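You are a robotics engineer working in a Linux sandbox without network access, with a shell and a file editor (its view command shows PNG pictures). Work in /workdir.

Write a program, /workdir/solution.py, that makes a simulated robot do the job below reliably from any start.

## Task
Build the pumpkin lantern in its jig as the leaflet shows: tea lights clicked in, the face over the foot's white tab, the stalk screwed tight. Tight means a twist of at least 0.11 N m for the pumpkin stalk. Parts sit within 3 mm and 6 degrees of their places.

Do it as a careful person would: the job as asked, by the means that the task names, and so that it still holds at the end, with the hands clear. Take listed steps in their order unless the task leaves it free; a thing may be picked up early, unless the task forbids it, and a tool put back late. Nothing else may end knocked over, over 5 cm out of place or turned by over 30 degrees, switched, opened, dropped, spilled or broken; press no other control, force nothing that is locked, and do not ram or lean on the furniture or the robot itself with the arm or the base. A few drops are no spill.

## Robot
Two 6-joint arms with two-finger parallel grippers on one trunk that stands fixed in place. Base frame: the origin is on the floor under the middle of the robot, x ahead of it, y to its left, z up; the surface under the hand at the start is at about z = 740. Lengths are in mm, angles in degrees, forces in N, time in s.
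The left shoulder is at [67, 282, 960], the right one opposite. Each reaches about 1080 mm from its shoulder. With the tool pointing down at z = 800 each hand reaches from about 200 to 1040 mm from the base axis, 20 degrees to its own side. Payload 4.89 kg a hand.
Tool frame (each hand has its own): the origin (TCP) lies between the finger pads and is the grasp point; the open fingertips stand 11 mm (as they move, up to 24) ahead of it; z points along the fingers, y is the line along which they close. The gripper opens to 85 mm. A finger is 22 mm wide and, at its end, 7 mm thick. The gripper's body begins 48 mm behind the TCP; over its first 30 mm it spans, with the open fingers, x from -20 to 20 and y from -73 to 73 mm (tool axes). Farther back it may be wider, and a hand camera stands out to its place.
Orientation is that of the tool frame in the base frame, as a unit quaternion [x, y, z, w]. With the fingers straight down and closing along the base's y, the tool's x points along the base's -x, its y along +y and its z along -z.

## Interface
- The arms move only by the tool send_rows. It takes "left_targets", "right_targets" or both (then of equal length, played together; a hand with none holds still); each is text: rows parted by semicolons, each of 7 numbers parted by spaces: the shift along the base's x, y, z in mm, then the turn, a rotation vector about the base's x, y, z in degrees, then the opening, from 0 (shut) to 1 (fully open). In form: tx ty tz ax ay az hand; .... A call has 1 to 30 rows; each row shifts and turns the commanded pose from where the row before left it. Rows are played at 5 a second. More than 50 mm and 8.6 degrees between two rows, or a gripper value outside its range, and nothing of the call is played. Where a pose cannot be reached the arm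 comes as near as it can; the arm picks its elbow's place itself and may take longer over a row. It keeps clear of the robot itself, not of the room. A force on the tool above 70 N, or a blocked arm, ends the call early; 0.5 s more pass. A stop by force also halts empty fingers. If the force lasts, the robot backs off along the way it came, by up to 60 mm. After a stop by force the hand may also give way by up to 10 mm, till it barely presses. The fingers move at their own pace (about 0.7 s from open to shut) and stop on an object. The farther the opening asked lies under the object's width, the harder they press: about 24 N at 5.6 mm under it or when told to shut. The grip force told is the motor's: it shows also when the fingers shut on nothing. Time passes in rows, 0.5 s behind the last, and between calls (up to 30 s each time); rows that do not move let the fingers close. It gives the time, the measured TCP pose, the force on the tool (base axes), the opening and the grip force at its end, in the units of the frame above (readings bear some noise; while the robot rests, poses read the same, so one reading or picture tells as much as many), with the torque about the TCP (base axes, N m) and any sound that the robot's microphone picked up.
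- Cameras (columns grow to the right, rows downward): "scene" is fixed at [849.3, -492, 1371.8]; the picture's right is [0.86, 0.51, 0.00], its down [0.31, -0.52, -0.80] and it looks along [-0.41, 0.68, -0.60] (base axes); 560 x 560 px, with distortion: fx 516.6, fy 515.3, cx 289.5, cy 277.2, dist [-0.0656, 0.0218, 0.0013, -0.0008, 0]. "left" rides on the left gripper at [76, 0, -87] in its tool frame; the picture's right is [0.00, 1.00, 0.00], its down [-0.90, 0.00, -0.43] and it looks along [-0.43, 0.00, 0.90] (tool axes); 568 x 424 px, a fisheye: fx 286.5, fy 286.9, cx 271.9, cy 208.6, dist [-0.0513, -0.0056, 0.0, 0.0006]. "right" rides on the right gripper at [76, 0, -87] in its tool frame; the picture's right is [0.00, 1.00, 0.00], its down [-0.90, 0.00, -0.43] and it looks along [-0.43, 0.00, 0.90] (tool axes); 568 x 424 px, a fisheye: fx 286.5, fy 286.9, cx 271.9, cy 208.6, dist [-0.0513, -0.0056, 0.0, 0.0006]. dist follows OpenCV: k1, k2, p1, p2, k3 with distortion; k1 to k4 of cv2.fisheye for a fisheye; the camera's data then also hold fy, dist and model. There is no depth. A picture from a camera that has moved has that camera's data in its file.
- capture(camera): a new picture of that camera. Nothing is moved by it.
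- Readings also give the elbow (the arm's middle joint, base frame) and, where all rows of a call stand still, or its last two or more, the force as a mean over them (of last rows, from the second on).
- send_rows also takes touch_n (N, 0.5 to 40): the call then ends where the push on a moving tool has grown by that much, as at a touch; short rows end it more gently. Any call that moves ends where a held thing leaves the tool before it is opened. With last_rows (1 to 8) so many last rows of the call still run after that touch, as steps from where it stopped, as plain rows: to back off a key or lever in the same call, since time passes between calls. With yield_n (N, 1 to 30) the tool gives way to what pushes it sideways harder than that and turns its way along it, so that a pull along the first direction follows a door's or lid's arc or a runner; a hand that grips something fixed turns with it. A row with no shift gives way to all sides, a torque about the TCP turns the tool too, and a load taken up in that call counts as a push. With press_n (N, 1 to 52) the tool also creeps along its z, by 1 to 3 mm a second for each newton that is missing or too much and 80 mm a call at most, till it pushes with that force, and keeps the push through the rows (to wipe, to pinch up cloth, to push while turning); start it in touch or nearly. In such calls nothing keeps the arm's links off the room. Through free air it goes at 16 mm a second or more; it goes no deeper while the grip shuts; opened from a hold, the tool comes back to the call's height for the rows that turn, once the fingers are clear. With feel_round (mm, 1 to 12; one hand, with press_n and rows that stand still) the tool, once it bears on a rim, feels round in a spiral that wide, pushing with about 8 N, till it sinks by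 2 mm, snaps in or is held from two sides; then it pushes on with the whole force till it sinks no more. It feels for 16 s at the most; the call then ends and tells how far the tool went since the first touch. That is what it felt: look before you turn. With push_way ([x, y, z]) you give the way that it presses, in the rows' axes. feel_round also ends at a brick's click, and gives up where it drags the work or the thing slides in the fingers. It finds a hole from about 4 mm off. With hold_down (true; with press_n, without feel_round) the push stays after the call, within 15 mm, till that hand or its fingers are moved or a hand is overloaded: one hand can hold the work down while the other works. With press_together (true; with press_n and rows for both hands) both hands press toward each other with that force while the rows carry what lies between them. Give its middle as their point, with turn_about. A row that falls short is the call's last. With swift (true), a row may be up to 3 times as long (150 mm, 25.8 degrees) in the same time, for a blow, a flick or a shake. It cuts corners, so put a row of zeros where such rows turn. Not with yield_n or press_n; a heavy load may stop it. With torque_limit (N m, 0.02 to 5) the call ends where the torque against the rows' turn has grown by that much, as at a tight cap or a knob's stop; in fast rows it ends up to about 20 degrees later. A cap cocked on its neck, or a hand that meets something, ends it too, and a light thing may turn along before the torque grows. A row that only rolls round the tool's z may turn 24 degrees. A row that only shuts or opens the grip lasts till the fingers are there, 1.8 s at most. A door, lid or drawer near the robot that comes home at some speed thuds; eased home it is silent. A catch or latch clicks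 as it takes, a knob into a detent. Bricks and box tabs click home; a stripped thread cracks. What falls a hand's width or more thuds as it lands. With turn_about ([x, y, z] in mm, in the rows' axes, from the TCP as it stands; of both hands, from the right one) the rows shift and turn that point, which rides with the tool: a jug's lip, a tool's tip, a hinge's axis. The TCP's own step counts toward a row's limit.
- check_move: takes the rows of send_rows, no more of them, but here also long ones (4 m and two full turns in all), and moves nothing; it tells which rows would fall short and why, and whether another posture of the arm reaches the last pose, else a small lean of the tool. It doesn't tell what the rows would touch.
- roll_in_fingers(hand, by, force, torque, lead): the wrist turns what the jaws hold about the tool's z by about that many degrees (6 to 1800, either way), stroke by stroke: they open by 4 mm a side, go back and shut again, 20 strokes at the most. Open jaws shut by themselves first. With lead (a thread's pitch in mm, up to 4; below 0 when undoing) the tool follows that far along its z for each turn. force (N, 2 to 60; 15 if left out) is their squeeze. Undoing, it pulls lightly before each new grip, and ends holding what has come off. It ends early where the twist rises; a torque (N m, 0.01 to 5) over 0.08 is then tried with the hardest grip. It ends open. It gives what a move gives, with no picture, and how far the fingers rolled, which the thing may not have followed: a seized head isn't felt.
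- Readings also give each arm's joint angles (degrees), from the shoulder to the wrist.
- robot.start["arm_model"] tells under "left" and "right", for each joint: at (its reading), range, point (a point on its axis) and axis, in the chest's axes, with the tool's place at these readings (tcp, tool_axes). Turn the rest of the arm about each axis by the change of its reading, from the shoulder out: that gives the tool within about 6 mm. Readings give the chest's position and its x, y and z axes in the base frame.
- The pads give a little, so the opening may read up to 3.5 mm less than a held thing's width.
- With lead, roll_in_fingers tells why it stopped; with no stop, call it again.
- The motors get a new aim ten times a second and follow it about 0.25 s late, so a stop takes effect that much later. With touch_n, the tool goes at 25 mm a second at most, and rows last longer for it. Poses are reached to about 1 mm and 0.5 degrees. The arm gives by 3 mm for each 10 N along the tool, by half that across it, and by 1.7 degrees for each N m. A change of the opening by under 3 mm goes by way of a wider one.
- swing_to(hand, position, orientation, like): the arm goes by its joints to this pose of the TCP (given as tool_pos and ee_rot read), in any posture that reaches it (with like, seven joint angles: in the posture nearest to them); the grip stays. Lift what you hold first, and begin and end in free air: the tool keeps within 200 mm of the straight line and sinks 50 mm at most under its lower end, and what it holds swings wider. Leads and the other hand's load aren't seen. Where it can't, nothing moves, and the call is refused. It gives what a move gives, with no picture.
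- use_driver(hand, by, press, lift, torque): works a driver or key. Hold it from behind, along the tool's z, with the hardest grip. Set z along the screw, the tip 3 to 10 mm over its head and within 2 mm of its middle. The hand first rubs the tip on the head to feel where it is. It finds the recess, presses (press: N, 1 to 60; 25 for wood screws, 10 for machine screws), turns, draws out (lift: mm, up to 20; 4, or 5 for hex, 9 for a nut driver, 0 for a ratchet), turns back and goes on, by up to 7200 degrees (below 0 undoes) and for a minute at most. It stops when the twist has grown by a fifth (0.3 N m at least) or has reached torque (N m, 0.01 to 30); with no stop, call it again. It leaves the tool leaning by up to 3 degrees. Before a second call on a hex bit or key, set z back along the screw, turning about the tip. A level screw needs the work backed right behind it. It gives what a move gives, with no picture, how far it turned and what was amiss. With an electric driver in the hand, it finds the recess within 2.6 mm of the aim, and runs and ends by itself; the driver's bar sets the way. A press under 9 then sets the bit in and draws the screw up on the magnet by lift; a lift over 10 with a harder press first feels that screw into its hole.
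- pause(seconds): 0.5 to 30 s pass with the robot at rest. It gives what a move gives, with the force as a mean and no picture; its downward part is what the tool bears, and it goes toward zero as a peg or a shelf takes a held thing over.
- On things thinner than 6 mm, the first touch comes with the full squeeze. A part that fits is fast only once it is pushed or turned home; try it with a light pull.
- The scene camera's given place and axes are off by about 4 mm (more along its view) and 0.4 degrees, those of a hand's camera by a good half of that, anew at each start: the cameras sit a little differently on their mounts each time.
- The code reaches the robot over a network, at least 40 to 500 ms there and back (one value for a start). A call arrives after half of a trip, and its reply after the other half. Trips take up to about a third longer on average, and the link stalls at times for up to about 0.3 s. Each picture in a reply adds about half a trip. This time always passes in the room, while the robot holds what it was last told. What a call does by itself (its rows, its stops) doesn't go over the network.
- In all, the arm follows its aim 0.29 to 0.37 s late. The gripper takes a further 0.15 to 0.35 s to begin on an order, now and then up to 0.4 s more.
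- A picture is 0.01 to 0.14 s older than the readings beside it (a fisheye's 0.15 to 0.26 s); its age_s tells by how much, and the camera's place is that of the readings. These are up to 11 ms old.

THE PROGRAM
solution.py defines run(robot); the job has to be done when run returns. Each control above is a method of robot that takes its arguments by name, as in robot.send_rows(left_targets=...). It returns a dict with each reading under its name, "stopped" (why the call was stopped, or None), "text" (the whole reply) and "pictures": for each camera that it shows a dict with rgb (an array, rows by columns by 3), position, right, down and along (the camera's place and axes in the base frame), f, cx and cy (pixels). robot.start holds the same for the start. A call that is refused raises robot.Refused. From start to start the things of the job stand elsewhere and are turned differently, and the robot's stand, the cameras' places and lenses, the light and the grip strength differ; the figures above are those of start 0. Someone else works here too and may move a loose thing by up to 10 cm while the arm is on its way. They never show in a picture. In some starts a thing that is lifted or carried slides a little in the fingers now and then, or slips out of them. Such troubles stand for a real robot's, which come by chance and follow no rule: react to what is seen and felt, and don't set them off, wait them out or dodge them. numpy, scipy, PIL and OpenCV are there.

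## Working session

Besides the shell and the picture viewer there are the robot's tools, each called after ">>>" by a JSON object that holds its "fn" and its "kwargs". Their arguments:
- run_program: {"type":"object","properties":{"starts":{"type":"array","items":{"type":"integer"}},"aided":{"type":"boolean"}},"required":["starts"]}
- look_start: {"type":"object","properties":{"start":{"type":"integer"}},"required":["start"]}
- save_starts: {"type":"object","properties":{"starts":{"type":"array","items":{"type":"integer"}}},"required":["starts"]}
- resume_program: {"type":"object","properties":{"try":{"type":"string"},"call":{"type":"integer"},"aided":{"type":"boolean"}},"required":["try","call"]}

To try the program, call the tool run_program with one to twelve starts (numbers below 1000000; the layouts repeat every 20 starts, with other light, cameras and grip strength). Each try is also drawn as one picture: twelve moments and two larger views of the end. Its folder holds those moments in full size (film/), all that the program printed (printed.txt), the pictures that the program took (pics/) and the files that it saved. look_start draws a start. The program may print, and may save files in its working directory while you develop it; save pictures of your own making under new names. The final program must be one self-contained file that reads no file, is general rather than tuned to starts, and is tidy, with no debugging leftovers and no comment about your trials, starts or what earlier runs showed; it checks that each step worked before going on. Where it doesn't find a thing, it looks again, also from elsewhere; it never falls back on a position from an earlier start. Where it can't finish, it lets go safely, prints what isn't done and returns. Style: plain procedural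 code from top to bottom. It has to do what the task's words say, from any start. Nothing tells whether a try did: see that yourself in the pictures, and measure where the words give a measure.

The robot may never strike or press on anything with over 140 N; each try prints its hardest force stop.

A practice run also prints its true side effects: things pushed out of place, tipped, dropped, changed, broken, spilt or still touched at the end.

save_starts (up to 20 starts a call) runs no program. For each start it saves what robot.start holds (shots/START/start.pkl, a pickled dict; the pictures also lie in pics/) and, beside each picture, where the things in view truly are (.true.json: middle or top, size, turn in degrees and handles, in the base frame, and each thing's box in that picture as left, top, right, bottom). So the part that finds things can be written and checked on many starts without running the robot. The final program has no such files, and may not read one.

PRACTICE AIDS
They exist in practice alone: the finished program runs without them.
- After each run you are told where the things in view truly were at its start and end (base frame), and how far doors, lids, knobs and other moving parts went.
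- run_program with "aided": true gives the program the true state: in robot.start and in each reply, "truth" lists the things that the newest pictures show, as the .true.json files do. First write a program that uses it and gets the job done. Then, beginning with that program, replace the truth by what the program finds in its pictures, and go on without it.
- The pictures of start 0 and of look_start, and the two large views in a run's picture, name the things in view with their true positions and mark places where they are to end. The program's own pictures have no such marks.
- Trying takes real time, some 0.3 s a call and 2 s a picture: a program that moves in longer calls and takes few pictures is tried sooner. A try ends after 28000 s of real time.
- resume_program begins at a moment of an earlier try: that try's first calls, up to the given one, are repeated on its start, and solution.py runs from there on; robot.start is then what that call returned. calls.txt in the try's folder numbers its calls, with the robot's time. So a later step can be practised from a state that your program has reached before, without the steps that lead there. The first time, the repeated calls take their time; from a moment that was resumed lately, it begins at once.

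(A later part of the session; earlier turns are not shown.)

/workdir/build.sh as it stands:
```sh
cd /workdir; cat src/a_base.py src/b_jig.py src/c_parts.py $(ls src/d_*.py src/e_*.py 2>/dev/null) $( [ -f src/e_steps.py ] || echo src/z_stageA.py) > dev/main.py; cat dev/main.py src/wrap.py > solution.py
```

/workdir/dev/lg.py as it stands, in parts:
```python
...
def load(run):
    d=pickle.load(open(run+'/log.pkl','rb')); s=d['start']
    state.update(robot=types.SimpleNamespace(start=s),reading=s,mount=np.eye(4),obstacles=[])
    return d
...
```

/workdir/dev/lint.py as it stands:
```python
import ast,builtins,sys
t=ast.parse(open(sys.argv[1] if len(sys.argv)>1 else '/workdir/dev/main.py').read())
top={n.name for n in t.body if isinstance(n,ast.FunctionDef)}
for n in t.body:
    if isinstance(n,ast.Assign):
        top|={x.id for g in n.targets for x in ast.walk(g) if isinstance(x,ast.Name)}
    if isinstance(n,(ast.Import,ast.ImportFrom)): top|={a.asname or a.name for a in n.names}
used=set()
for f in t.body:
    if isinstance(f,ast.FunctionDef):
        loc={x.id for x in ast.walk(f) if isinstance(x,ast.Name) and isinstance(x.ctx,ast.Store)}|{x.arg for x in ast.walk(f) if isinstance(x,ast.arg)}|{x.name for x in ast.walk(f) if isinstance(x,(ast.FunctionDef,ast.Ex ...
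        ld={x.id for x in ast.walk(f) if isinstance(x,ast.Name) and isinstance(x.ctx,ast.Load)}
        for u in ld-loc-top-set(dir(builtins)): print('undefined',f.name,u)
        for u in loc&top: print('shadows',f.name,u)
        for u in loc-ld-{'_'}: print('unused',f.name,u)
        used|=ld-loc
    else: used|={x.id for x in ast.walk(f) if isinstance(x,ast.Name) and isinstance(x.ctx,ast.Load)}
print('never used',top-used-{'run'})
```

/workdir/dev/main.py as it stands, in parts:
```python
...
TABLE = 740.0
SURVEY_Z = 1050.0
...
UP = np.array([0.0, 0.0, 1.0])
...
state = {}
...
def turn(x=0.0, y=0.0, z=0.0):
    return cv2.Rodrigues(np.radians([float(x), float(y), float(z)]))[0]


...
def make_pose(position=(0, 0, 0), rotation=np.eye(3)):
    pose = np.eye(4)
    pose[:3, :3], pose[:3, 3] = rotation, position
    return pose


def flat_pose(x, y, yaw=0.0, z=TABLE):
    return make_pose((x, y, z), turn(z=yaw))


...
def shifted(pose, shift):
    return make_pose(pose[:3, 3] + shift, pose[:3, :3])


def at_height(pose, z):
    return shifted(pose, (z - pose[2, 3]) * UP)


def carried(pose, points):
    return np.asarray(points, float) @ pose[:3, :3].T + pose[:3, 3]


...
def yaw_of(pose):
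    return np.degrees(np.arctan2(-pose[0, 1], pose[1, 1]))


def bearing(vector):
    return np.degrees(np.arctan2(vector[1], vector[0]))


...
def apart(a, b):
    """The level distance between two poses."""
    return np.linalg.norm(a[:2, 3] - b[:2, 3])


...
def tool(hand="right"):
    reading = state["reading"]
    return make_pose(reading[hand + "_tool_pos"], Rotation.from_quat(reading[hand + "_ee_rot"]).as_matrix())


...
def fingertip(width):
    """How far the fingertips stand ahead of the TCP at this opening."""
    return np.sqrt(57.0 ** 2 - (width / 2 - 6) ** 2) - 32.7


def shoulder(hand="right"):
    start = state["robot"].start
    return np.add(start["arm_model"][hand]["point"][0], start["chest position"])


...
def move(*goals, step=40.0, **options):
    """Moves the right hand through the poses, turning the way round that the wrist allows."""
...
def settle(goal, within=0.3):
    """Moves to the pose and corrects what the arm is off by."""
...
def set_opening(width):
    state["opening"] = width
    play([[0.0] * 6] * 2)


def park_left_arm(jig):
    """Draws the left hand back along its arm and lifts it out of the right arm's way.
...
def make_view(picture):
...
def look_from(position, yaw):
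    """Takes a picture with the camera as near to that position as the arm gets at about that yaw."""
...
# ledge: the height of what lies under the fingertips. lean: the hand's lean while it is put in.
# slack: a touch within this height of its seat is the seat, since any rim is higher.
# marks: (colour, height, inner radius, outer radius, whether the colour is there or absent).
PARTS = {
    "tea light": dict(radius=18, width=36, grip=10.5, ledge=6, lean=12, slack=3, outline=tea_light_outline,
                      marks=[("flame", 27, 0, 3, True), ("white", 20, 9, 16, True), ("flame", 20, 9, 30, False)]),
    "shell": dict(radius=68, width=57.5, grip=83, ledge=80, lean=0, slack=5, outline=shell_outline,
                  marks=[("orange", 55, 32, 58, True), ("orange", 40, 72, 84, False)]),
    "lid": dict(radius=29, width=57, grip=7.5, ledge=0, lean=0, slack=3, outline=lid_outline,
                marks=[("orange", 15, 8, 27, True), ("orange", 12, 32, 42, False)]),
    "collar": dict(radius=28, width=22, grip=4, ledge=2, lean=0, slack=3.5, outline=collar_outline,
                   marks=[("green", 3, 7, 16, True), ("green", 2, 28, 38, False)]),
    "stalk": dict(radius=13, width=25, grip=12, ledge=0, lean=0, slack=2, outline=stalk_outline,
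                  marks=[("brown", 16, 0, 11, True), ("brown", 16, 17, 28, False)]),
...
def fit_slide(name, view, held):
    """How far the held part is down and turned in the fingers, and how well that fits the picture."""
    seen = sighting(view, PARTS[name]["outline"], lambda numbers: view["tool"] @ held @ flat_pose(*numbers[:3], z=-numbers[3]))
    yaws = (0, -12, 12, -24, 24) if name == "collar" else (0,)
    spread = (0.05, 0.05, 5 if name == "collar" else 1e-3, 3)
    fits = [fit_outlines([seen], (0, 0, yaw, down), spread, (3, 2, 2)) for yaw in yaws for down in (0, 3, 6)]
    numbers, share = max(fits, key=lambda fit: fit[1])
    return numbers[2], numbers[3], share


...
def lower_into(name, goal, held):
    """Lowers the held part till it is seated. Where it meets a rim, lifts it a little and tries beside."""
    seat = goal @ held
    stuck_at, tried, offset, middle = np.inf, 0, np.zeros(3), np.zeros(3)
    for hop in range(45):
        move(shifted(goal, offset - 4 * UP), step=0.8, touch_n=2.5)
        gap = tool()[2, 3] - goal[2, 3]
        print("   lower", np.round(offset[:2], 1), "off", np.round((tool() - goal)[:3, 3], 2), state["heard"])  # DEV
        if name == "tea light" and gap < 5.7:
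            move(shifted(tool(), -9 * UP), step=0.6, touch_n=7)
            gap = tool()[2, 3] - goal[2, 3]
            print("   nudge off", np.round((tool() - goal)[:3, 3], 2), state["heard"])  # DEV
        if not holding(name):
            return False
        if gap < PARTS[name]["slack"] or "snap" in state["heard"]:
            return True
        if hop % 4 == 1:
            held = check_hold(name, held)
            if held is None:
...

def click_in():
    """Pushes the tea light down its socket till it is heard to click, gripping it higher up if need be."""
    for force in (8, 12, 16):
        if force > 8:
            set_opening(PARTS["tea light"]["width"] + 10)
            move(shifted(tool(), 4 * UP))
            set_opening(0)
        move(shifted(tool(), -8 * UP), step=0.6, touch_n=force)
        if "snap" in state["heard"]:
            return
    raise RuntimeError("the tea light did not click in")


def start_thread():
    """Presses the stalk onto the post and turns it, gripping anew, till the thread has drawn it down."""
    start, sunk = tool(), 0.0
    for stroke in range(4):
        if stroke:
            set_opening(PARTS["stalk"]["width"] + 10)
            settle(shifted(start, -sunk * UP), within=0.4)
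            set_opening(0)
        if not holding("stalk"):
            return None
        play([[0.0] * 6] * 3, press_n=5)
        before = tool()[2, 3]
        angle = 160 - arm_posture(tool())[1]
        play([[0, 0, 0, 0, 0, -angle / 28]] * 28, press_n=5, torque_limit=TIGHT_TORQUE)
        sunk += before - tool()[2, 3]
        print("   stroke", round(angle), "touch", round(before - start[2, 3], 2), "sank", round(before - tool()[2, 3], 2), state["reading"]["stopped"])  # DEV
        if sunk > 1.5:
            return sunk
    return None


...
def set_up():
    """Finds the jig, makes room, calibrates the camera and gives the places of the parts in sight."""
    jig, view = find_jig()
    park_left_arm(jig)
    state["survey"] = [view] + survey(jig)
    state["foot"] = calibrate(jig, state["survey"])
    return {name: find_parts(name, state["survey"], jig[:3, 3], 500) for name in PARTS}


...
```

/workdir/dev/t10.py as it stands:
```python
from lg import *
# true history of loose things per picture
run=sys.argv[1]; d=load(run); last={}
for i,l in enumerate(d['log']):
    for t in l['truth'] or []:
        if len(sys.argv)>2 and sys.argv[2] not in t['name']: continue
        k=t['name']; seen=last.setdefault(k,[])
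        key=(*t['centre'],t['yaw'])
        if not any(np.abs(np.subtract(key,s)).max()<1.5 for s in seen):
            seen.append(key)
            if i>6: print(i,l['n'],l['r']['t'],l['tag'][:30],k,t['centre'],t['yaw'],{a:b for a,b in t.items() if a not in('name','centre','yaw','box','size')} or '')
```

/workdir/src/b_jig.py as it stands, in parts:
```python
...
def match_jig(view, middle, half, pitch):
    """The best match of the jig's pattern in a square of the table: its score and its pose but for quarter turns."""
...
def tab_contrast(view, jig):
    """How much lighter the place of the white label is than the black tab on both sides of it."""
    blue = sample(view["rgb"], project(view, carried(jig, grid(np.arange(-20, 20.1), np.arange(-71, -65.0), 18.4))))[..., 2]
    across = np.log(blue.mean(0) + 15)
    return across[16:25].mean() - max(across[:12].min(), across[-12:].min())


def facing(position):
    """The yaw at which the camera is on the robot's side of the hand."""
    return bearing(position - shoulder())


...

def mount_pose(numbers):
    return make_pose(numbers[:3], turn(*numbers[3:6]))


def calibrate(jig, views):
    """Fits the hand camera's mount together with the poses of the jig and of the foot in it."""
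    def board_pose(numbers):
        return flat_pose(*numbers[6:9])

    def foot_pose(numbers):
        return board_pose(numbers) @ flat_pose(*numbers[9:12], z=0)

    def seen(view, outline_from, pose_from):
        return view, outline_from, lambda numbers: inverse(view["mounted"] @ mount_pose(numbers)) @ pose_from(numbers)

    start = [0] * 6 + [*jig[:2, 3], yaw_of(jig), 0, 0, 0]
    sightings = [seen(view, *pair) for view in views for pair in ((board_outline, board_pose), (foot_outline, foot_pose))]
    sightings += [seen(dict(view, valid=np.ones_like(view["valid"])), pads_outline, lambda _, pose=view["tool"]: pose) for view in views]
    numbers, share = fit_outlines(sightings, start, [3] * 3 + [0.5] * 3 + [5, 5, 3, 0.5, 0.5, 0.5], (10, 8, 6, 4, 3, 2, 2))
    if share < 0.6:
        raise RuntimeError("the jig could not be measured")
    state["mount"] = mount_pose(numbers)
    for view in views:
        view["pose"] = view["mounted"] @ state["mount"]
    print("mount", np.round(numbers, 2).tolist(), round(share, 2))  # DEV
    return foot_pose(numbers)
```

```bash
cd /workdir; python3 - <<'E'
def sub(path, old, new):
    s=open(path).read(); assert s.count(old)==1,(path,old,s.count(old)); open(path,'w').write(s.replace(old,new))
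B='src/b_jig.py'
s=open(B).read(); i=s.index('def facing'); j=s.index('def mount_pose')
s=s[:i]+'''def with_tab(view, guess):
    """The jig's pose if the view clearly shows it near the guess, white tab and all; else None."""
    score, jig = match_jig(view, guess[:2, 3], 160, 2)
    if score < 0.75:
        return None
    jig = max((jig @ flat_pose(0, 0, yaw, 0) for yaw in (0, 90, 180, 270)), key=lambda pose: tab_contrast(view, pose))
    return jig if tab_contrast(view, jig) > 0.4 else None


def facing(position):
    """The yaw at which the camera is on the robot's side of the hand."""
    return bearing(position - shoulder())


def look_beside(jig):
    position = jig[:3, 3] + turn(z=facing(jig[:3, 3])) @ (-50, -120, SURVEY_Z - TABLE)
    return look_from(position, facing(position))


def find_jig():
    """Finds the jig roughly: in the first pictures, from closer by, or else by a scan of the table."""
    views = [make_view(picture) for picture in state["robot"].start["pictures"].values()]
    scan = [np.array([x, y, SURVEY_Z + 30]) for x, y in ((550, -100), (450, -350), (750, -200), (350, -150))]
    for viewpoint in [None] + scan:
        if viewpoint is not None:
            views = [look_from(viewpoint, facing(viewpoint))]
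        matches = [(*match_jig(view, (650, 0), 600, 4), view) for view in views]
        for score, guess, view in sorted(matches, key=lambda match: -match[0]):
            if score > 0.65 and apart(guess, make_pose(shoulder())) < 950:
                jig = with_tab(view, guess)
                if jig is None:
                    jig = with_tab(look_beside(guess), guess)
                if jig is not None:
                    return jig
    raise RuntimeError("the jig was not found")


def survey(jig):
    """Pictures of the table on both sides of the jig and in front of it, with the hand turned about."""
    views = [look_beside(jig)]
    for x, y, change in ((-150, -110, 0), (-40, -130, 70), (110, -170, -20), (270, -110, 0), (200, 30, -60), (60, 0, -130)):
        position = carried(jig, (x, y, SURVEY_Z - TABLE))
        views.append(look_from(position, yaw_of(jig) + 90 + change))
    return views


'''+s[j:]
open(B,'w').write(s)
sub(B,'def calibrate(jig, views):','def calibrate(rough, views):')
sub(B,'''    start = [0] * 6 + [*jig[:2, 3], yaw_of(jig), 0, 0, 0]
''','''    jig = next((pose for pose in (with_tab(view, rough) for view in views) if pose is not None), rough)
    start = [0] * 6 + [*jig[:2, 3], yaw_of(jig), 0, 0, 0]
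''')
E_='src/e_steps.py'
sub(E_,'''    jig, view = find_jig()
    park_left_arm(jig)
    state["survey"] = [view] + survey(jig)
''','''    jig = find_jig()
    park_left_arm(jig)
    state["survey"] = survey(jig)
''')
sub(E_,'''        if name == "tea light" and gap < 5.7:
            move(shifted(tool(), -9 * UP), step=0.6, touch_n=7)
''','''        if PARTS[name]["slack"] <= gap < PARTS[name]["chamfer"]:
            move(shifted(tool(), -9 * UP), step=0.6, touch_n=7)
''')
C='src/c_parts.py'
sub(C,'''# slack: a touch within this height of its seat is the seat, since any rim is higher.
''','''# slack: a touch within this height of its seat is the seat, since any rim is higher.
# chamfer: a touch within this height of its seat is on a slope, down which a push slides it.
''')
sub(C,'lean=12, slack=3, ','lean=12, slack=3, chamfer=5.7, ')
sub(C,'slack=5, ','slack=5, chamfer=0, ')
sub(C,'lean=0, slack=3, ','lean=0, slack=3, chamfer=0, ')
sub(C,'slack=3.5, ','slack=3.5, chamfer=0, ')
sub(C,'slack=2, ','slack=1.2, chamfer=3.3, ')
E
sh build.sh; python3 dev/lint.py dev/main.py; python3 -c "
import pickle; s=pickle.load(open('shots/145/start.pkl','rb')); print(list(s['pictures']))"
```

```text
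unused label_outline eye
unused pads_outline eye
unused shell_outline eye
unused collar_outline eye
never used set()
['scene', 'right', 'left']
```

>>> {"fn": "run_program", "kwargs": {"starts": [145,125,149,185,129,166,131,196], "aided": true}}

```text
start 145: the program ran to its end; ended at 675 s after 272 calls; force stops 0; side effects: none; picture: runs/023_start145/film.png
truly, at the start (base frame, mm): pumpkin shell middle [540.0, -30.0, 786.0], turned 130.0 degrees; pumpkin lid middle [374.0, 182.0, 748.0], turned 49.0 degrees; leaf collar middle [800.0, -113.0, 744.0], turned 153.0 degrees; tea light middle [504.0, 183.0, 759.0], turned -153.0 degrees; tea light middle [707.0, -39.0, 759.0], turned -141.0 degrees; pumpkin stalk middle [795.0, 105.0, 756.0], turned 86.0 degrees; lantern foot middle [624.0, 107.0, 811.0], turned -45.0 degrees; leaflet middle [905.0, 272.0, 873.0], turned -53.0 degrees; ball of twine middle [529.0, 327.0, 776.0], turned -56.0 degrees; ghost middle [849.0, -269.0, 778.0], turned -45.0 degrees; house side middle [902.0, -216.0, 779.0], turned -45.0 degrees; slotted block middle [902.0, -216.0, 748.0], turned -45.0 degrees; house roof middle [951.0, -442.0, 789.0], turned -45.0 degrees; door gable middle [955.0, -163.0, 811.0], turned -45.0 degrees
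truly, at the end (base frame, mm): pumpkin shell middle [633.0, 116.0, 800.0], turned -44.0 degrees; pumpkin lid middle [633.0, 116.0, 848.0], turned -28.0 degrees; leaf collar middle [631.0, 114.0, 860.0], turned -118.0 degrees; tea light middle [651.0, 99.0, 775.0], turned 79.0 degrees; tea light middle [615.0, 134.0, 775.0], turned -57.0 degrees; pumpkin stalk middle [633.0, 117.0, 881.0], turned -114.0 degrees; lantern foot middle [624.0, 107.0, 811.0], turned -44.0 degrees; ball of twine middle [529.0, 327.0, 776.0], turned -56.0 degrees
The stalk is not where it was; looking around. | The lantern is built.
wall 1037 cpu 29 sim 675 calls 272 pics 52

start 125: the program ran to its end; ended at 232 s after 114 calls; force stops 0; side effects: none; picture: runs/023_start125/film.png
truly, at the start (base frame, mm): pumpkin shell middle [540.0, -30.0, 786.0], turned 130.0 degrees; pumpkin lid middle [374.0, 182.0, 748.0], turned 49.0 degrees; leaf collar middle [800.0, -113.0, 744.0], turned 153.0 degrees; tea light middle [504.0, 183.0, 759.0], turned -153.0 degrees; tea light middle [707.0, -39.0, 759.0], turned -141.0 degrees; pumpkin stalk middle [795.0, 105.0, 756.0], turned 86.0 degrees; ghost middle [849.0, -269.0, 778.0], turned -45.0 degrees; lantern foot middle [624.0, 107.0, 811.0], turned -45.0 degrees; ball of twine middle [529.0, 327.0, 776.0], turned -56.0 degrees; house side middle [902.0, -216.0, 779.0], turned -45.0 degrees; slotted block middle [902.0, -216.0, 748.0], turned -45.0 degrees; door gable middle [955.0, -163.0, 811.0], turned -45.0 degrees; leaflet middle [905.0, 272.0, 873.0], turned -53.0 degrees; house roof middle [951.0, -442.0, 789.0], turned -45.0 degrees
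truly, at the end (base frame, mm): pumpkin shell middle [540.0, -30.0, 786.0], turned 130.0 degrees; pumpkin lid middle [374.0, 182.0, 748.0], turned 49.0 degrees; leaf collar middle [800.0, -113.0, 744.0], turned 153.0 degrees; tea light middle [651.0, 100.0, 775.0], turned 79.0 degrees; tea light middle [739.0, 280.0, 754.0], turned -138.0 degrees; pumpkin stalk middle [795.0, 105.0, 756.0], turned 86.0 degrees; lantern foot middle [624.0, 108.0, 811.0], turned -45.0 degrees; leaflet middle [905.0, 272.0, 873.0], turned -53.0 degrees; door gable middle [955.0, -163.0, 811.0], turned -45.0 degrees; house side middle [902.0, -216.0, 779.0], turned -45.0 degrees; ghost middle [849.0, -269.0, 778.0], turned -45.0 degrees; ball of twine middle [529.0, 327.0, 776.0], turned -56.0 degrees; slotted block middle [902.0, -216.0, 748.0], turned -45.0 degrees
The tea light slipped out of the fingers. | The tea light is not where it was; looking around. | Stopped: the tea light was not found standing on the table. Not done: tea light, shell, lid, collar, stalk.
wall 359 cpu 17 sim 232 calls 114 pics 29

start 149: the program ran to its end; ended at 680 s after 251 calls; force stops 0; side effects: none; picture: runs/023_start149/film.png
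truly, at the start (base frame, mm): pumpkin shell middle [428.0, 161.0, 786.0], turned -82.0 degrees; pumpkin lid middle [538.0, 59.0, 748.0], turned -128.0 degrees; leaf collar middle [859.0, -3.0, 744.0], turned -17.0 degrees; tea light middle [730.0, 0.0, 759.0], turned -53.0 degrees; tea light middle [671.0, -179.0, 759.0], turned 43.0 degrees; pumpkin stalk middle [587.0, -85.0, 756.0], turned -151.0 degrees; ball of twine middle [582.0, 347.0, 776.0], turned -53.0 degrees; lantern foot middle [659.0, 143.0, 811.0], turned -45.0 degrees; ghost middle [884.0, -233.0, 778.0], turned -45.0 degrees; house side middle [937.0, -180.0, 779.0], turned -45.0 degrees; slotted block middle [937.0, -180.0, 748.0], turned -45.0 degrees; leaflet middle [924.0, 337.0, 873.0], turned -52.0 degrees; door gable middle [990.0, -127.0, 811.0], turned -45.0 degrees
truly, at the end (base frame, mm): pumpkin shell middle [669.0, 152.0, 800.0], turned -45.0 degrees; pumpkin lid middle [668.0, 153.0, 848.0], turned -90.0 degrees; leaf collar middle [667.0, 150.0, 860.0], turned -116.0 degrees; tea light middle [651.0, 170.0, 775.0], turned -10.0 degrees; tea light middle [686.0, 135.0, 775.0], turned 127.0 degrees; pumpkin stalk middle [668.0, 152.0, 881.0], turned -168.0 degrees; lantern foot middle [659.0, 143.0, 811.0], turned -45.0 degrees; ball of twine middle [582.0, 347.0, 776.0], turned -53.0 degrees
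The lantern is built.
wall 993 cpu 30 sim 680 calls 251 pics 47

start 185: the program ran to its end; ended at 778 s after 275 calls; force stops 0; side effects: none; picture: runs/023_start185/film.png
truly, at the start (base frame, mm): pumpkin shell middle [540.0, -30.0, 786.0], turned 130.0 degrees; pumpkin lid middle [374.0, 182.0, 748.0], turned 49.0 degrees; leaf collar middle [800.0, -113.0, 744.0], turned 153.0 degrees; tea light middle [504.0, 183.0, 759.0], turned -153.0 degrees; tea light middle [707.0, -39.0, 759.0], turned -141.0 degrees; pumpkin stalk middle [795.0, 105.0, 756.0], turned 86.0 degrees; ball of twine middle [529.0, 327.0, 776.0], turned -56.0 degrees; lantern foot middle [624.0, 107.0, 811.0], turned -45.0 degrees; leaflet middle [905.0, 272.0, 873.0], turned -53.0 degrees; ghost middle [849.0, -269.0, 778.0], turned -45.0 degrees
truly, at the end (base frame, mm): pumpkin shell middle [634.0, 116.0, 800.0], turned -45.0 degrees; pumpkin lid middle [634.0, 116.0, 848.0], turned -80.0 degrees; leaf collar middle [632.0, 114.0, 860.0], turned -115.0 degrees; tea light middle [651.0, 99.0, 775.0], turned 79.0 degrees; tea light middle [615.0, 134.0, 775.0], turned -57.0 degrees; pumpkin stalk middle [633.0, 117.0, 881.0], turned 134.0 degrees; lantern foot middle [624.0, 107.0, 811.0], turned -44.0 degrees; ball of twine middle [529.0, 327.0, 776.0], turned -56.0 degrees
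The lantern is built.
wall 1094 cpu 32 sim 777 calls 275 pics 47

start 129: the program ran to its end; ended at 661 s after 276 calls; force stops 0; side effects: none; picture: runs/023_start129/film.png
truly, at the start (base frame, mm): pumpkin shell middle [428.0, 161.0, 786.0], turned -82.0 degrees; pumpkin lid middle [538.0, 59.0, 748.0], turned -128.0 degrees; leaf collar middle [859.0, -3.0, 744.0], turned -17.0 degrees; tea light middle [730.0, 0.0, 759.0], turned -53.0 degrees; tea light middle [671.0, -179.0, 759.0], turned 43.0 degrees; pumpkin stalk middle [587.0, -85.0, 756.0], turned -151.0 degrees; ball of twine middle [582.0, 347.0, 776.0], turned -53.0 degrees; lantern foot middle [659.0, 143.0, 811.0], turned -45.0 degrees; ghost middle [884.0, -233.0, 778.0], turned -45.0 degrees; house side middle [937.0, -180.0, 779.0], turned -45.0 degrees; slotted block middle [937.0, -180.0, 748.0], turned -45.0 degrees; door gable middle [990.0, -127.0, 811.0], turned -45.0 degrees
truly, at the end (base frame, mm): pumpkin shell middle [668.0, 152.0, 800.0], turned -45.0 degrees; pumpkin lid middle [668.0, 152.0, 848.0], turned -89.0 degrees; leaf collar middle [670.0, 150.0, 860.0], turned -45.0 degrees; tea light middle [650.0, 169.0, 775.0], turned -53.0 degrees; pumpkin stalk middle [668.0, 152.0, 881.0], turned -159.0 degrees; lantern foot middle [659.0, 143.0, 811.0], turned -44.0 degrees; ball of twine middle [582.0, 347.0, 776.0], turned -53.0 degrees
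The lantern is built.
wall 985 cpu 29 sim 661 calls 276 pics 48

start 166: the program ran to its end; ended at 663 s after 263 calls; force stops 0; side effects: none; picture: runs/023_start166/film.png
truly, at the start (base frame, mm): pumpkin shell middle [437.0, 180.0, 786.0], turned -46.0 degrees; pumpkin lid middle [321.0, 60.0, 748.0], turned -1.0 degrees; leaf collar middle [614.0, -74.0, 744.0], turned -10.0 degrees; tea light middle [460.0, -18.0, 759.0], turned 17.0 degrees; tea light middle [520.0, -115.0, 759.0], turned -96.0 degrees; pumpkin stalk middle [735.0, -67.0, 756.0], turned 96.0 degrees; ball of twine middle [532.0, 344.0, 776.0], turned -54.0 degrees; leaflet middle [830.0, 214.0, 873.0], turned -27.0 degrees; ghost middle [813.0, -304.0, 778.0], turned -45.0 degrees; house side middle [866.0, -251.0, 779.0], turned -45.0 degrees; slotted block middle [866.0, -251.0, 748.0], turned -45.0 degrees; door gable middle [919.0, -198.0, 811.0], turned -45.0 degrees; lantern foot middle [588.0, 72.0, 811.0], turned -45.0 degrees
truly, at the end (base frame, mm): pumpkin shell middle [598.0, 81.0, 800.0], turned -44.0 degrees; pumpkin lid middle [598.0, 81.0, 848.0], turned -150.0 degrees; leaf collar middle [597.0, 78.0, 860.0], turned -116.0 degrees; tea light middle [615.0, 64.0, 775.0], turned -91.0 degrees; tea light middle [580.0, 99.0, 775.0], turned 76.0 degrees; pumpkin stalk middle [598.0, 81.0, 881.0], turned -152.0 degrees; lantern foot middle [588.0, 72.0, 811.0], turned -44.0 degrees; ball of twine middle [532.0, 344.0, 776.0], turned -54.0 degrees; leaflet middle [830.0, 214.0, 873.0], turned -27.0 degrees
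The lantern is built.
wall 1030 cpu 25 sim 663 calls 263 pics 44

start 131: the program ran to its end; ended at 690 s after 293 calls; force stops 0; side effects: none; picture: runs/023_start131/film.png
truly, at the start (base frame, mm): pumpkin shell middle [392.0, 195.0, 786.0], turned 25.0 degrees; pumpkin lid middle [367.0, -106.0, 748.0], turned 144.0 degrees; leaf collar middle [270.0, -52.0, 744.0], turned -88.0 degrees; tea light middle [582.0, 67.0, 759.0], turned -168.0 degrees; tea light middle [290.0, -175.0, 759.0], turned 86.0 degrees; pumpkin stalk middle [396.0, -195.0, 756.0], turned -120.0 degrees; ball of twine middle [542.0, 229.0, 776.0], turned -80.0 degrees; lantern foot middle [467.0, 35.0, 811.0], turned -90.0 degrees; leaflet middle [721.0, -45.0, 873.0], turned -90.0 degrees; door gable middle [510.0, -390.0, 811.0], turned -90.0 degrees; house side middle [435.0, -390.0, 779.0], turned -90.0 degrees; slotted block middle [435.0, -390.0, 748.0], turned -90.0 degrees; ghost middle [360.0, -390.0, 778.0], turned -90.0 degrees
truly, at the end (base frame, mm): pumpkin shell middle [479.0, 35.0, 800.0], turned -89.0 degrees; pumpkin lid middle [480.0, 35.0, 848.0], turned 132.0 degrees; leaf collar middle [477.0, 34.0, 860.0], turned -162.0 degrees; tea light middle [480.0, 10.0, 775.0], turned 111.0 degrees; tea light middle [480.0, 60.0, 775.0], turned 117.0 degrees; pumpkin stalk middle [480.0, 35.0, 881.0], turned 144.0 degrees; lantern foot middle [467.0, 35.0, 811.0], turned -89.0 degrees; ball of twine middle [542.0, 229.0, 776.0], turned -80.0 degrees; leaflet middle [721.0, -45.0, 873.0], turned -90.0 degrees
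The collar slipped out of the fingers. | The collar is not where it was; looking around. | The lantern is built.
wall 1102 cpu 27 sim 690 calls 293 pics 54

start 196: the program ran to its end; ended at 708 s after 293 calls; force stops 0; side effects: none; picture: runs/023_start196/film.png
truly, at the start (base frame, mm): pumpkin shell middle [422.0, 172.0, 786.0], turned -154.0 degrees; pumpkin lid middle [434.0, -66.0, 748.0], turned -142.0 degrees; leaf collar middle [861.0, 5.0, 744.0], turned 37.0 degrees; tea light middle [755.0, -196.0, 759.0], turned 38.0 degrees; tea light middle [548.0, -82.0, 759.0], turned -9.0 degrees; pumpkin stalk middle [648.0, -46.0, 756.0], turned -172.0 degrees; ghost middle [813.0, -304.0, 778.0], turned -45.0 degrees; ball of twine middle [521.0, 317.0, 776.0], turned -23.0 degrees; house side middle [866.0, -251.0, 779.0], turned -45.0 degrees; door gable middle [919.0, -198.0, 811.0], turned -45.0 degrees; slotted block middle [866.0, -251.0, 748.0], turned -45.0 degrees; lantern foot middle [588.0, 72.0, 811.0], turned -45.0 degrees; house roof middle [916.0, -477.0, 789.0], turned -45.0 degrees
truly, at the end (base frame, mm): pumpkin shell middle [597.0, 81.0, 800.0], turned -47.0 degrees; pumpkin lid middle [597.0, 81.0, 848.0], turned -24.0 degrees; leaf collar middle [600.0, 83.0, 860.0], turned 27.0 degrees; tea light middle [580.0, 99.0, 775.0], turned 66.0 degrees; tea light middle [615.0, 64.0, 775.0], turned -17.0 degrees; pumpkin stalk middle [598.0, 81.0, 881.0], turned -173.0 degrees; lantern foot middle [588.0, 72.0, 811.0], turned -44.0 degrees; ball of twine middle [521.0, 317.0, 776.0], turned -23.0 degrees
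The stalk is not where it was; looking around. | The lantern is built.
wall 1042 cpu 33 sim 708 calls 293 pics 53
```

```bash
cd /workdir; OMP_NUM_THREADS=1 python3 dev/st.py 'runs/023_*'; tail -22 runs/023_start125/out.txt; OMP_NUM_THREADS=1 python3 dev/t10.py runs/023_start125 tea; grep -B6 -A8 'left the\|leaves\|thud' runs/023_start125/moves.txt | cut -c1-330 | head -40; grep -h 'held' runs/01[346]*/moves.txt runs/02*/moves.txt | cut -c1-200
```

```text
tart125 tea dn6.9 SLIP - | tea? -  {'thud'} 
tart129 tea c3 | she L4 sit(2.5,1.0,-0.0) | col c5 fetch - | sta c5   
tart131 lid hold0.30 - | col h0.65 SLIP - | col? h0.65 hold0.53  {'thud'} 
tart145 she sit(2.6,1.0,0.4) | col hold0.52 | sta c6 fetch h0.69 - | sta h0.15 - | sta? hold0.48   
tart149 tea c3 | col c5 fetch - | sta c5   
tart166 tea L3 | col hold0.55   
tart185 she sit(2.1,1.0,-0.4) | sta c6 fetch - | sta sit(2.9,0.86,0.0)   
tart196 tea h0.68 | col c5 fetch - | col sit(1.2,0.79,3.2) | sta - | sta?   
   cand stalk [794.8 105.2] 1.0 1.0 1.0
   cand stalk [ 840.7 -272.4] 0.86 0.48 0.43
tea light t 61.0
   cand tea light [503.8 182.8] 0.86 0.81 1.0
   grasp tea light cost 0.18 yaw 84 direct True
   hover [503.78 183.31] 0.75
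   gripped [-0.01 -0.05 -0.  ] 0.86 w 35.9 [-2.26 -0.   33.04]
   hold 0.0 0.0 0.86 w 35.9
   lower [0. 0.] off [0.29 0.08 0.2 ] snap
   home [0.39 0.78 0.1 ] snap
   foot [633.16 116.65 -45.11] 0.93
   sits tea light [-0.25  0.64] 0.83 turned 0.0
tea light t 139.6
   cand tea light [707.3 -38.9] 0.89 0.68 0.87
   grasp tea light cost 0.37 yaw 80 direct True
   hover [706.87 -38.86] 0.86
   gripped [-0.41 -0.03 -0.09] 0.87 w 35.5 [-2.62  0.1  33.31]
   hold -0.0 6.9 0.8 w 35.5
The tea light slipped out of the fingers.
tea light t 178.7
The tea light is not where it was; looking around.
Stopped: the tea light was not found standing on the table. Not done: tea light, shell, lid, collar, stalk.
11 41 108.8 check_hold/put_in/build_step tea light [651.0, 99.0, 931.0] 79.0 {'tilt': 0, 'foot_top_z': [912.0, 950.0]}
12 57 139.6 look_from/look_at/inspect tea light [651.0, 100.0, 775.0] 79.0 {'tilt': 0, 'foot_top_z': [756.0, 794.0]}
17 76 174.3 check_hold/put_in/build_step tea light [617.0, 135.0, 925.0] -89.0 {'tilt': 1, 'foot_top_z': [906.0, 944.0]}
18 83 185.0 look_from/look_at/locate tea light [739.0, 280.0, 754.0] -138.0 {'tilt': 134, 'foot_top_z': [723.0, 784.0]}
    t 174.3 [613.2, 138.2, 945.0] F [-0.3, -1.0, 0.6] T [0.0, 0.03, 0.02] w 35.5 22.7 q7 -96.4  
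77 send_rows {'right_targets': (2, '-0.668 -0.376 -15.000 -0.050 -0.397 -0.066 0.000')} 
    t 175.8 [611.7, 138.8, 929.6] F [0.4, 0.1, -0.3] T [0.03, 0.01, 0.0] w 35.5 22.7 q7 -96.1  
78 send_rows {'right_targets': (2, '0.307 -0.766 0.260 0.049 0.178 0.005 0.000')} 
    t 177.0 [612.1, 137.6, 929.6] F [-0.1, 0.7, -0.2] T [0.0, -0.01, 0.0] w 35.5 23.1 q7 -96.2  
79 send_rows {'right_targets': (26, '0.002 0.001 -4.869 0.002 0.007 0.000 0.000'), 'touch_n': 4} 
    t 178.7 [611.6, 137.0, 914.7] F [-0.3, -0.1, -0.1] T [0.02, -0.06, -0.02] w 0.0 18.3 q7 -96.3 stopped in row 5 (right hand): the held thing left the tool; the commanded pose is now the measured one {'heard': 'thud', 'stopped in row 5 (right hand)': 'the held thing left the tool; the commanded pose is now the measured one'}
80 send_rows {'right_targets': (2, '0.000 0.000 30.300 0.000 0.000 0.000 0.000')} 
    t 179.9 [611.1, 135.9, 947.1] F [0.1, -1.0, 0.4] T [0.0, 0.02, -0.01] w 0.0 17.8 q7 -96.3  
81 send_rows {'right_targets': (11, '-0.175 -0.385 0.735 0.000 0.000 0.000 1.000')} 
    t 183.9 [702.2, -55.3, 998.9] F [-0.2, 0.8, 0.0] T [0.04, 0.03, 0.03] w 85.0 0.0 q7 -47.7  
82 send_rows {'right_targets': (1, '0.000 0.000 0.000 0.000 0.000 0.000 1.000')} 
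    t 185.0 [702.2, -55.3, 998.8] F [0.0, 0.6, -0.2] T [0.0, -0.02, -0.01] w 85.0 0.0 q7 -47.7  
84 send_rows {'right_targets': (12, '0.000 0.000 0.000 0.000 0.000 0.000 1.000')} 
    t 188.4 [688.6, -36.6, 1000.7] F [-0.2, 0.6, 0.3] T [-0.03, 0.0, 0.03] w 85.0 0.0 q7 27.7  
    t 89.2 [619.6, -10.6, 789.4] F [1.0, 0.1, 1.0] T [-0.01, -0.01, 0.02] w 35.7 39.4 q7 65.8 stopped in row 3 (right hand): it sank and bears again, or is held from two sides; the commanded pose is n
    t 99.4 [654.3, 94.8, 788.9] F [0.8, 1.3, 0.8] T [0.01, -0.08, 0.01] w 35.6 28.8 q7 73.9 stopped in row 3 (right hand): it sank and bears again, or is held from two sides; the commanded pose is now
    t 111.7 [654.6, 95.6, 789.1] F [-1.1, 0.7, 1.8] T [0.0, -0.02, -0.04] w 35.6 28.6 q7 73.4 stopped in row 3 (right hand): it sank and bears again, or is held from two sides; the commanded pose is n
    t 104.1 [618.9, 59.8, 789.3] F [-0.2, 0.6, 1.1] T [0.0, 0.01, 0.0] w 35.7 30.9 q7 70.0 stopped in row 3 (right hand): it sank and bears again, or is held from two sides; the commanded pose is now 
    t 185.6 [489.6, 160.6, 991.3] F [-2.0, -1.4, 0.9] T [0.04, -0.21, -0.01] w 0.1 27.5 q7 -84.9 stopped in row 10 (right hand): the held thing left the tool; the commanded pose is now the measured on
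    t 195.5 [365.2, 196.7, 990.4] F [-0.9, -0.3, 0.7] T [-0.08, -0.02, -0.01] w 0.2 15.8 q7 -22.5 stopped in row 8 (right hand): the held thing left the tool; the commanded pose is now the measured on
    t 403.5 [542.3, -179.9, 875.4] F [0.7, 0.4, -2.4] T [0.01, 0.08, 0.0] w 0.0 15.8 q7 -14.3 stopped in row 6 (right hand): the held thing left the tool; the commanded pose is now the measured one {'
    t 456.0 [701.1, -32.1, 848.2] F [-0.8, 0.6, 0.6] T [-0.01, -0.05, 0.0] w 0.0 32.4 q7 -24.3 stopped in row 18 (right hand): the held thing left the tool; the commanded pose is now the measured one 
    t 336.0 [455.0, 284.6, 990.7] F [-0.5, 0.6, 0.4] T [-0.01, -0.04, 0.0] w 0.0 33.9 q7 -27.8 stopped in row 8 (right hand): the held thing left the tool; the commanded pose is now the measured one {
    t 178.7 [611.6, 137.0, 914.7] F [-0.3, -0.1, -0.1] T [0.02, -0.06, -0.02] w 0.0 18.3 q7 -96.3 stopped in row 5 (right hand): the held thing left the tool; the commanded pose is now the measured on
    t 393.4 [359.9, -14.2, 945.5] F [-1.0, 0.0, -0.8] T [0.0, 0.04, 0.0] w 0.3 28.4 q7 -59.4 stopped in row 16 (right hand): the held thing left the tool; the commanded pose is now the measured one {'
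```

View /workdir/runs/023_start125/film.png

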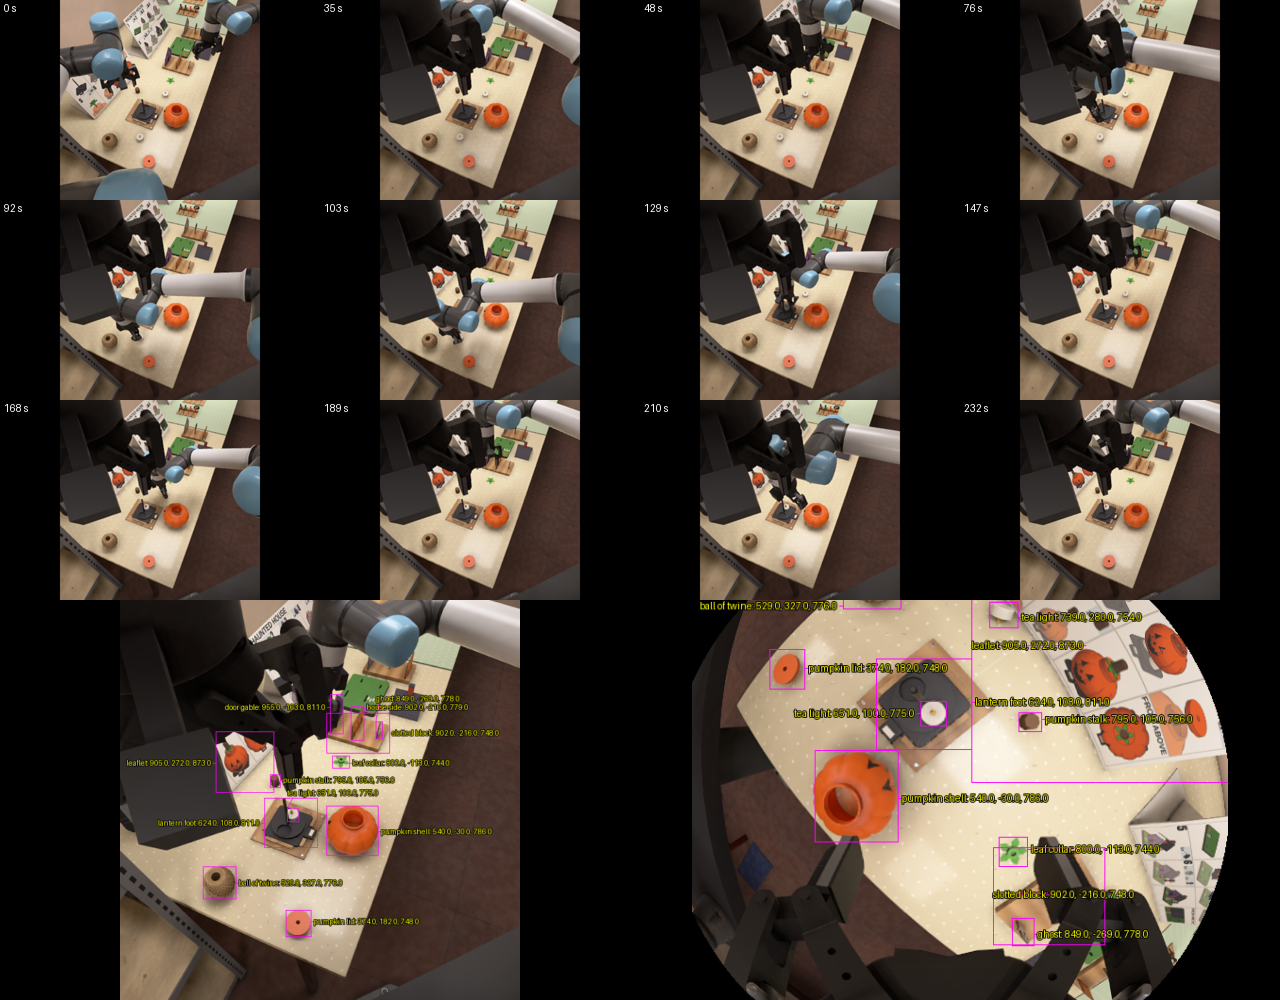

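```bash
cd /workdir
python3 - <<'E'
import glob,re
L=[];H=[]
for run in sorted(glob.glob('runs/01[46]_*')+glob.glob('runs/02*')):
    for p in re.split(r'\n(?=[\w ]+ t \d)',open(run+'/out.txt').read())[1:]:
        if p.startswith('tea'):
            s=re.findall(r'(lower|nudge|home).*off \[.* (\S+?) *\] ?(\w*)|home \[.* (\S+?) *\] ?(\w*)',p)
            t=' '.join((a[:1] or 'h')+(b or d)+('*' if c or e else '') for a,b,c,d,e in s)
            if s and not s[0][2]: L.append(t)
            elif s: H.append(float(s[0][1]))
print(len(H),min(H),max(H)); print('\n'.join(L))
E
OMP_NUM_THREADS=1 python3 dev/t10.py runs/023_start131 lid;  OMP_NUM_THREADS=1 python3 dev/t10.py runs/023_start131 collar; grep -A7 '^lid' runs/023_start131/out.txt | head -8
```

```text
43 -0.61 0.9
l7.4 l6.8
l5.2 n0.3* h0.3*
l6.9 l6.5
l4.9 n0.1* h0.1*
l5.9 l6.3
l5. n0.* h0.*
l4.9 n0.2* h0.1*
l5.3 n0.* h0.1*
l5.7 n5.4 l0.4* n0.4* h0.4*
l5.3 n0.* h0.*
l4.7 n-0.5* h-0.5*
l5.1 n0.3* h0.3*
l5.2 n-0.1* h-0.1*
l5.6 n0.1* h0.1*
l2.7 n-0.1* h-0.1*
l5.3 n0.2* h0.2*
l4.7 n-0.* h-0.*
l5. n-0.* h-0.*
l5.9 l5.3 n4.6 l1.1 n0.1* h0.1*
l5.4 n-0.1* h-0.1*
l4.32 n-0.78* h-0.78*
l5.6 n0.2* h0.2*
l1.3 n0.4* h0.4*
l4.9 n0.1* h0.1*
l5.1 n0.2* h0.2*
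l5.1 n-0.2* h-0.2*
l4.8 n-0.1* h-0.1*
l5.76 l0.16* n0.16* h0.16*
l6.8 l6.6 l6.6 l1.9* n1.9* h1.8*
l5.1 n0.* h0.*
l5.6 n0.1* h0.1*
l6.1 l5.9 l6. l5.1 n5. l5.7 n-0.2* h-0.2*
l6. l0.3* n0.3* h0.3*
l5.6 n0.1* h0.1*
l4.9 n0.1* h0.1*
l5.1 n0.* h0.*
l4.6 n-0.3* h-0.3*
l0.9 h0.2*
l5.1 n0.2* h0.2*
l5.3 n-0.1* h-0.1*
l4.6 n4.3 l6. l0.2* h-0.*
l5. n0.2* h0.2*
l5.4 n0.1* h0.1*
l7. l4.7* n4.6* h4.6*
l5.4 n0.3* h0.3*
29 136 277.2 check_hold/put_in/build_step pumpkin lid [478.0, 34.0, 931.0] 141.0 {'tilt': 0, 'foot_top_z': [924.0, 939.0]}
30 144 295.2 look_from/look_at/locate pumpkin lid [366.0, -107.0, 748.0] 141.0 {'tilt': 0, 'foot_top_z': [740.0, 755.0]}
34 158 323.0 check_hold/put_in/build_step pumpkin lid [480.0, 33.0, 925.0] 131.0 {'tilt': 0, 'foot_top_z': [917.0, 933.0]}
35 176 356.9 look_from/look_at/inspect pumpkin lid [479.0, 34.0, 848.0] 132.0 {'tilt': 0, 'foot_top_z': [841.0, 856.0]}
40 198 398.6 look_from/look_at/locate leaf collar [313.0, -35.0, 744.0] -127.0 {'tilt': 0, 'foot_top_z': [740.0, 749.0]}
46 220 437.1 check_hold/put_in/build_step leaf collar [476.0, 33.0, 921.0] -163.0 {'tilt': 0, 'foot_top_z': [916.0, 925.0]}
47 238 468.3 look_from/look_at/inspect leaf collar [476.0, 34.0, 860.0] -163.0 {'tilt': 0, 'foot_top_z': [856.0, 865.0]}
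lid t 242.2
   cand lid [ 366.6 -106.7] 1.0 0.98 0.94
   grasp lid cost 0.09 yaw 46 direct True
   hover [ 366.77 -106.12] 1.0
   gripped [-0.45 -0.17  0.  ] 0.96 w 57.1 [-0.65 -0.18 27.6 ]
   hold -0.0 -0.2 0.3 w 56.0
lid t 291.3
   cand lid [ 366.1 -107.5] 1.0 0.98 0.94
```

```bash
cd /workdir; python3 - <<'E'
def sub(path, old, new):
    s=open(path).read(); assert s.count(old)==1,(path,old,s.count(old)); open(path,'w').write(s.replace(old,new))
C='src/c_parts.py'
sub(C,'grip=10.5, ledge=6, lean=12, slack=3, ','grip=6.5, ledge=0, lean=12, slack=3.2, ')
sub(C,'grip=83, ledge=80','grip=82, ledge=80')
sub(C,'grip=7.5, ledge=0','grip=6.5, ledge=0')
sub('src/d_handle.py','for down in (0, 3, 6)]','for down in (0, 3, 6, 9)]')
E_='src/e_steps.py'
s=open(E_).read(); i=s.index('def click_in'); j=s.index('def start_thread')
s=s[:i]+'''def click_in(seat):
    """Grips the tea light higher up, clear of the socket's rim, and pushes it down till it has clicked."""
    width = PARTS["tea light"]["width"]
    for force in (8, 12, 16):
        set_opening(width + 10)
        settle(at_height(tool(), seat[2, 3] + 13 + fingertip(width)), within=0.6)
        set_opening(0)
        move(shifted(tool(), -8 * UP), step=0.6, touch_n=force)
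        print("   click", round(tool()[2, 3] - seat[2, 3] - fingertip(width), 1), state["heard"])  # DEV
        if "snap" in state["heard"]:
            return
    raise RuntimeError("the tea light did not click in")


'''+s[j:]
open(E_,'w').write(s)
sub(E_,'        click_in()\n','        click_in(seat)\n')
E
sh build.sh; python3 dev/lint.py dev/main.py | tail -1
```

```text
never used set()
```

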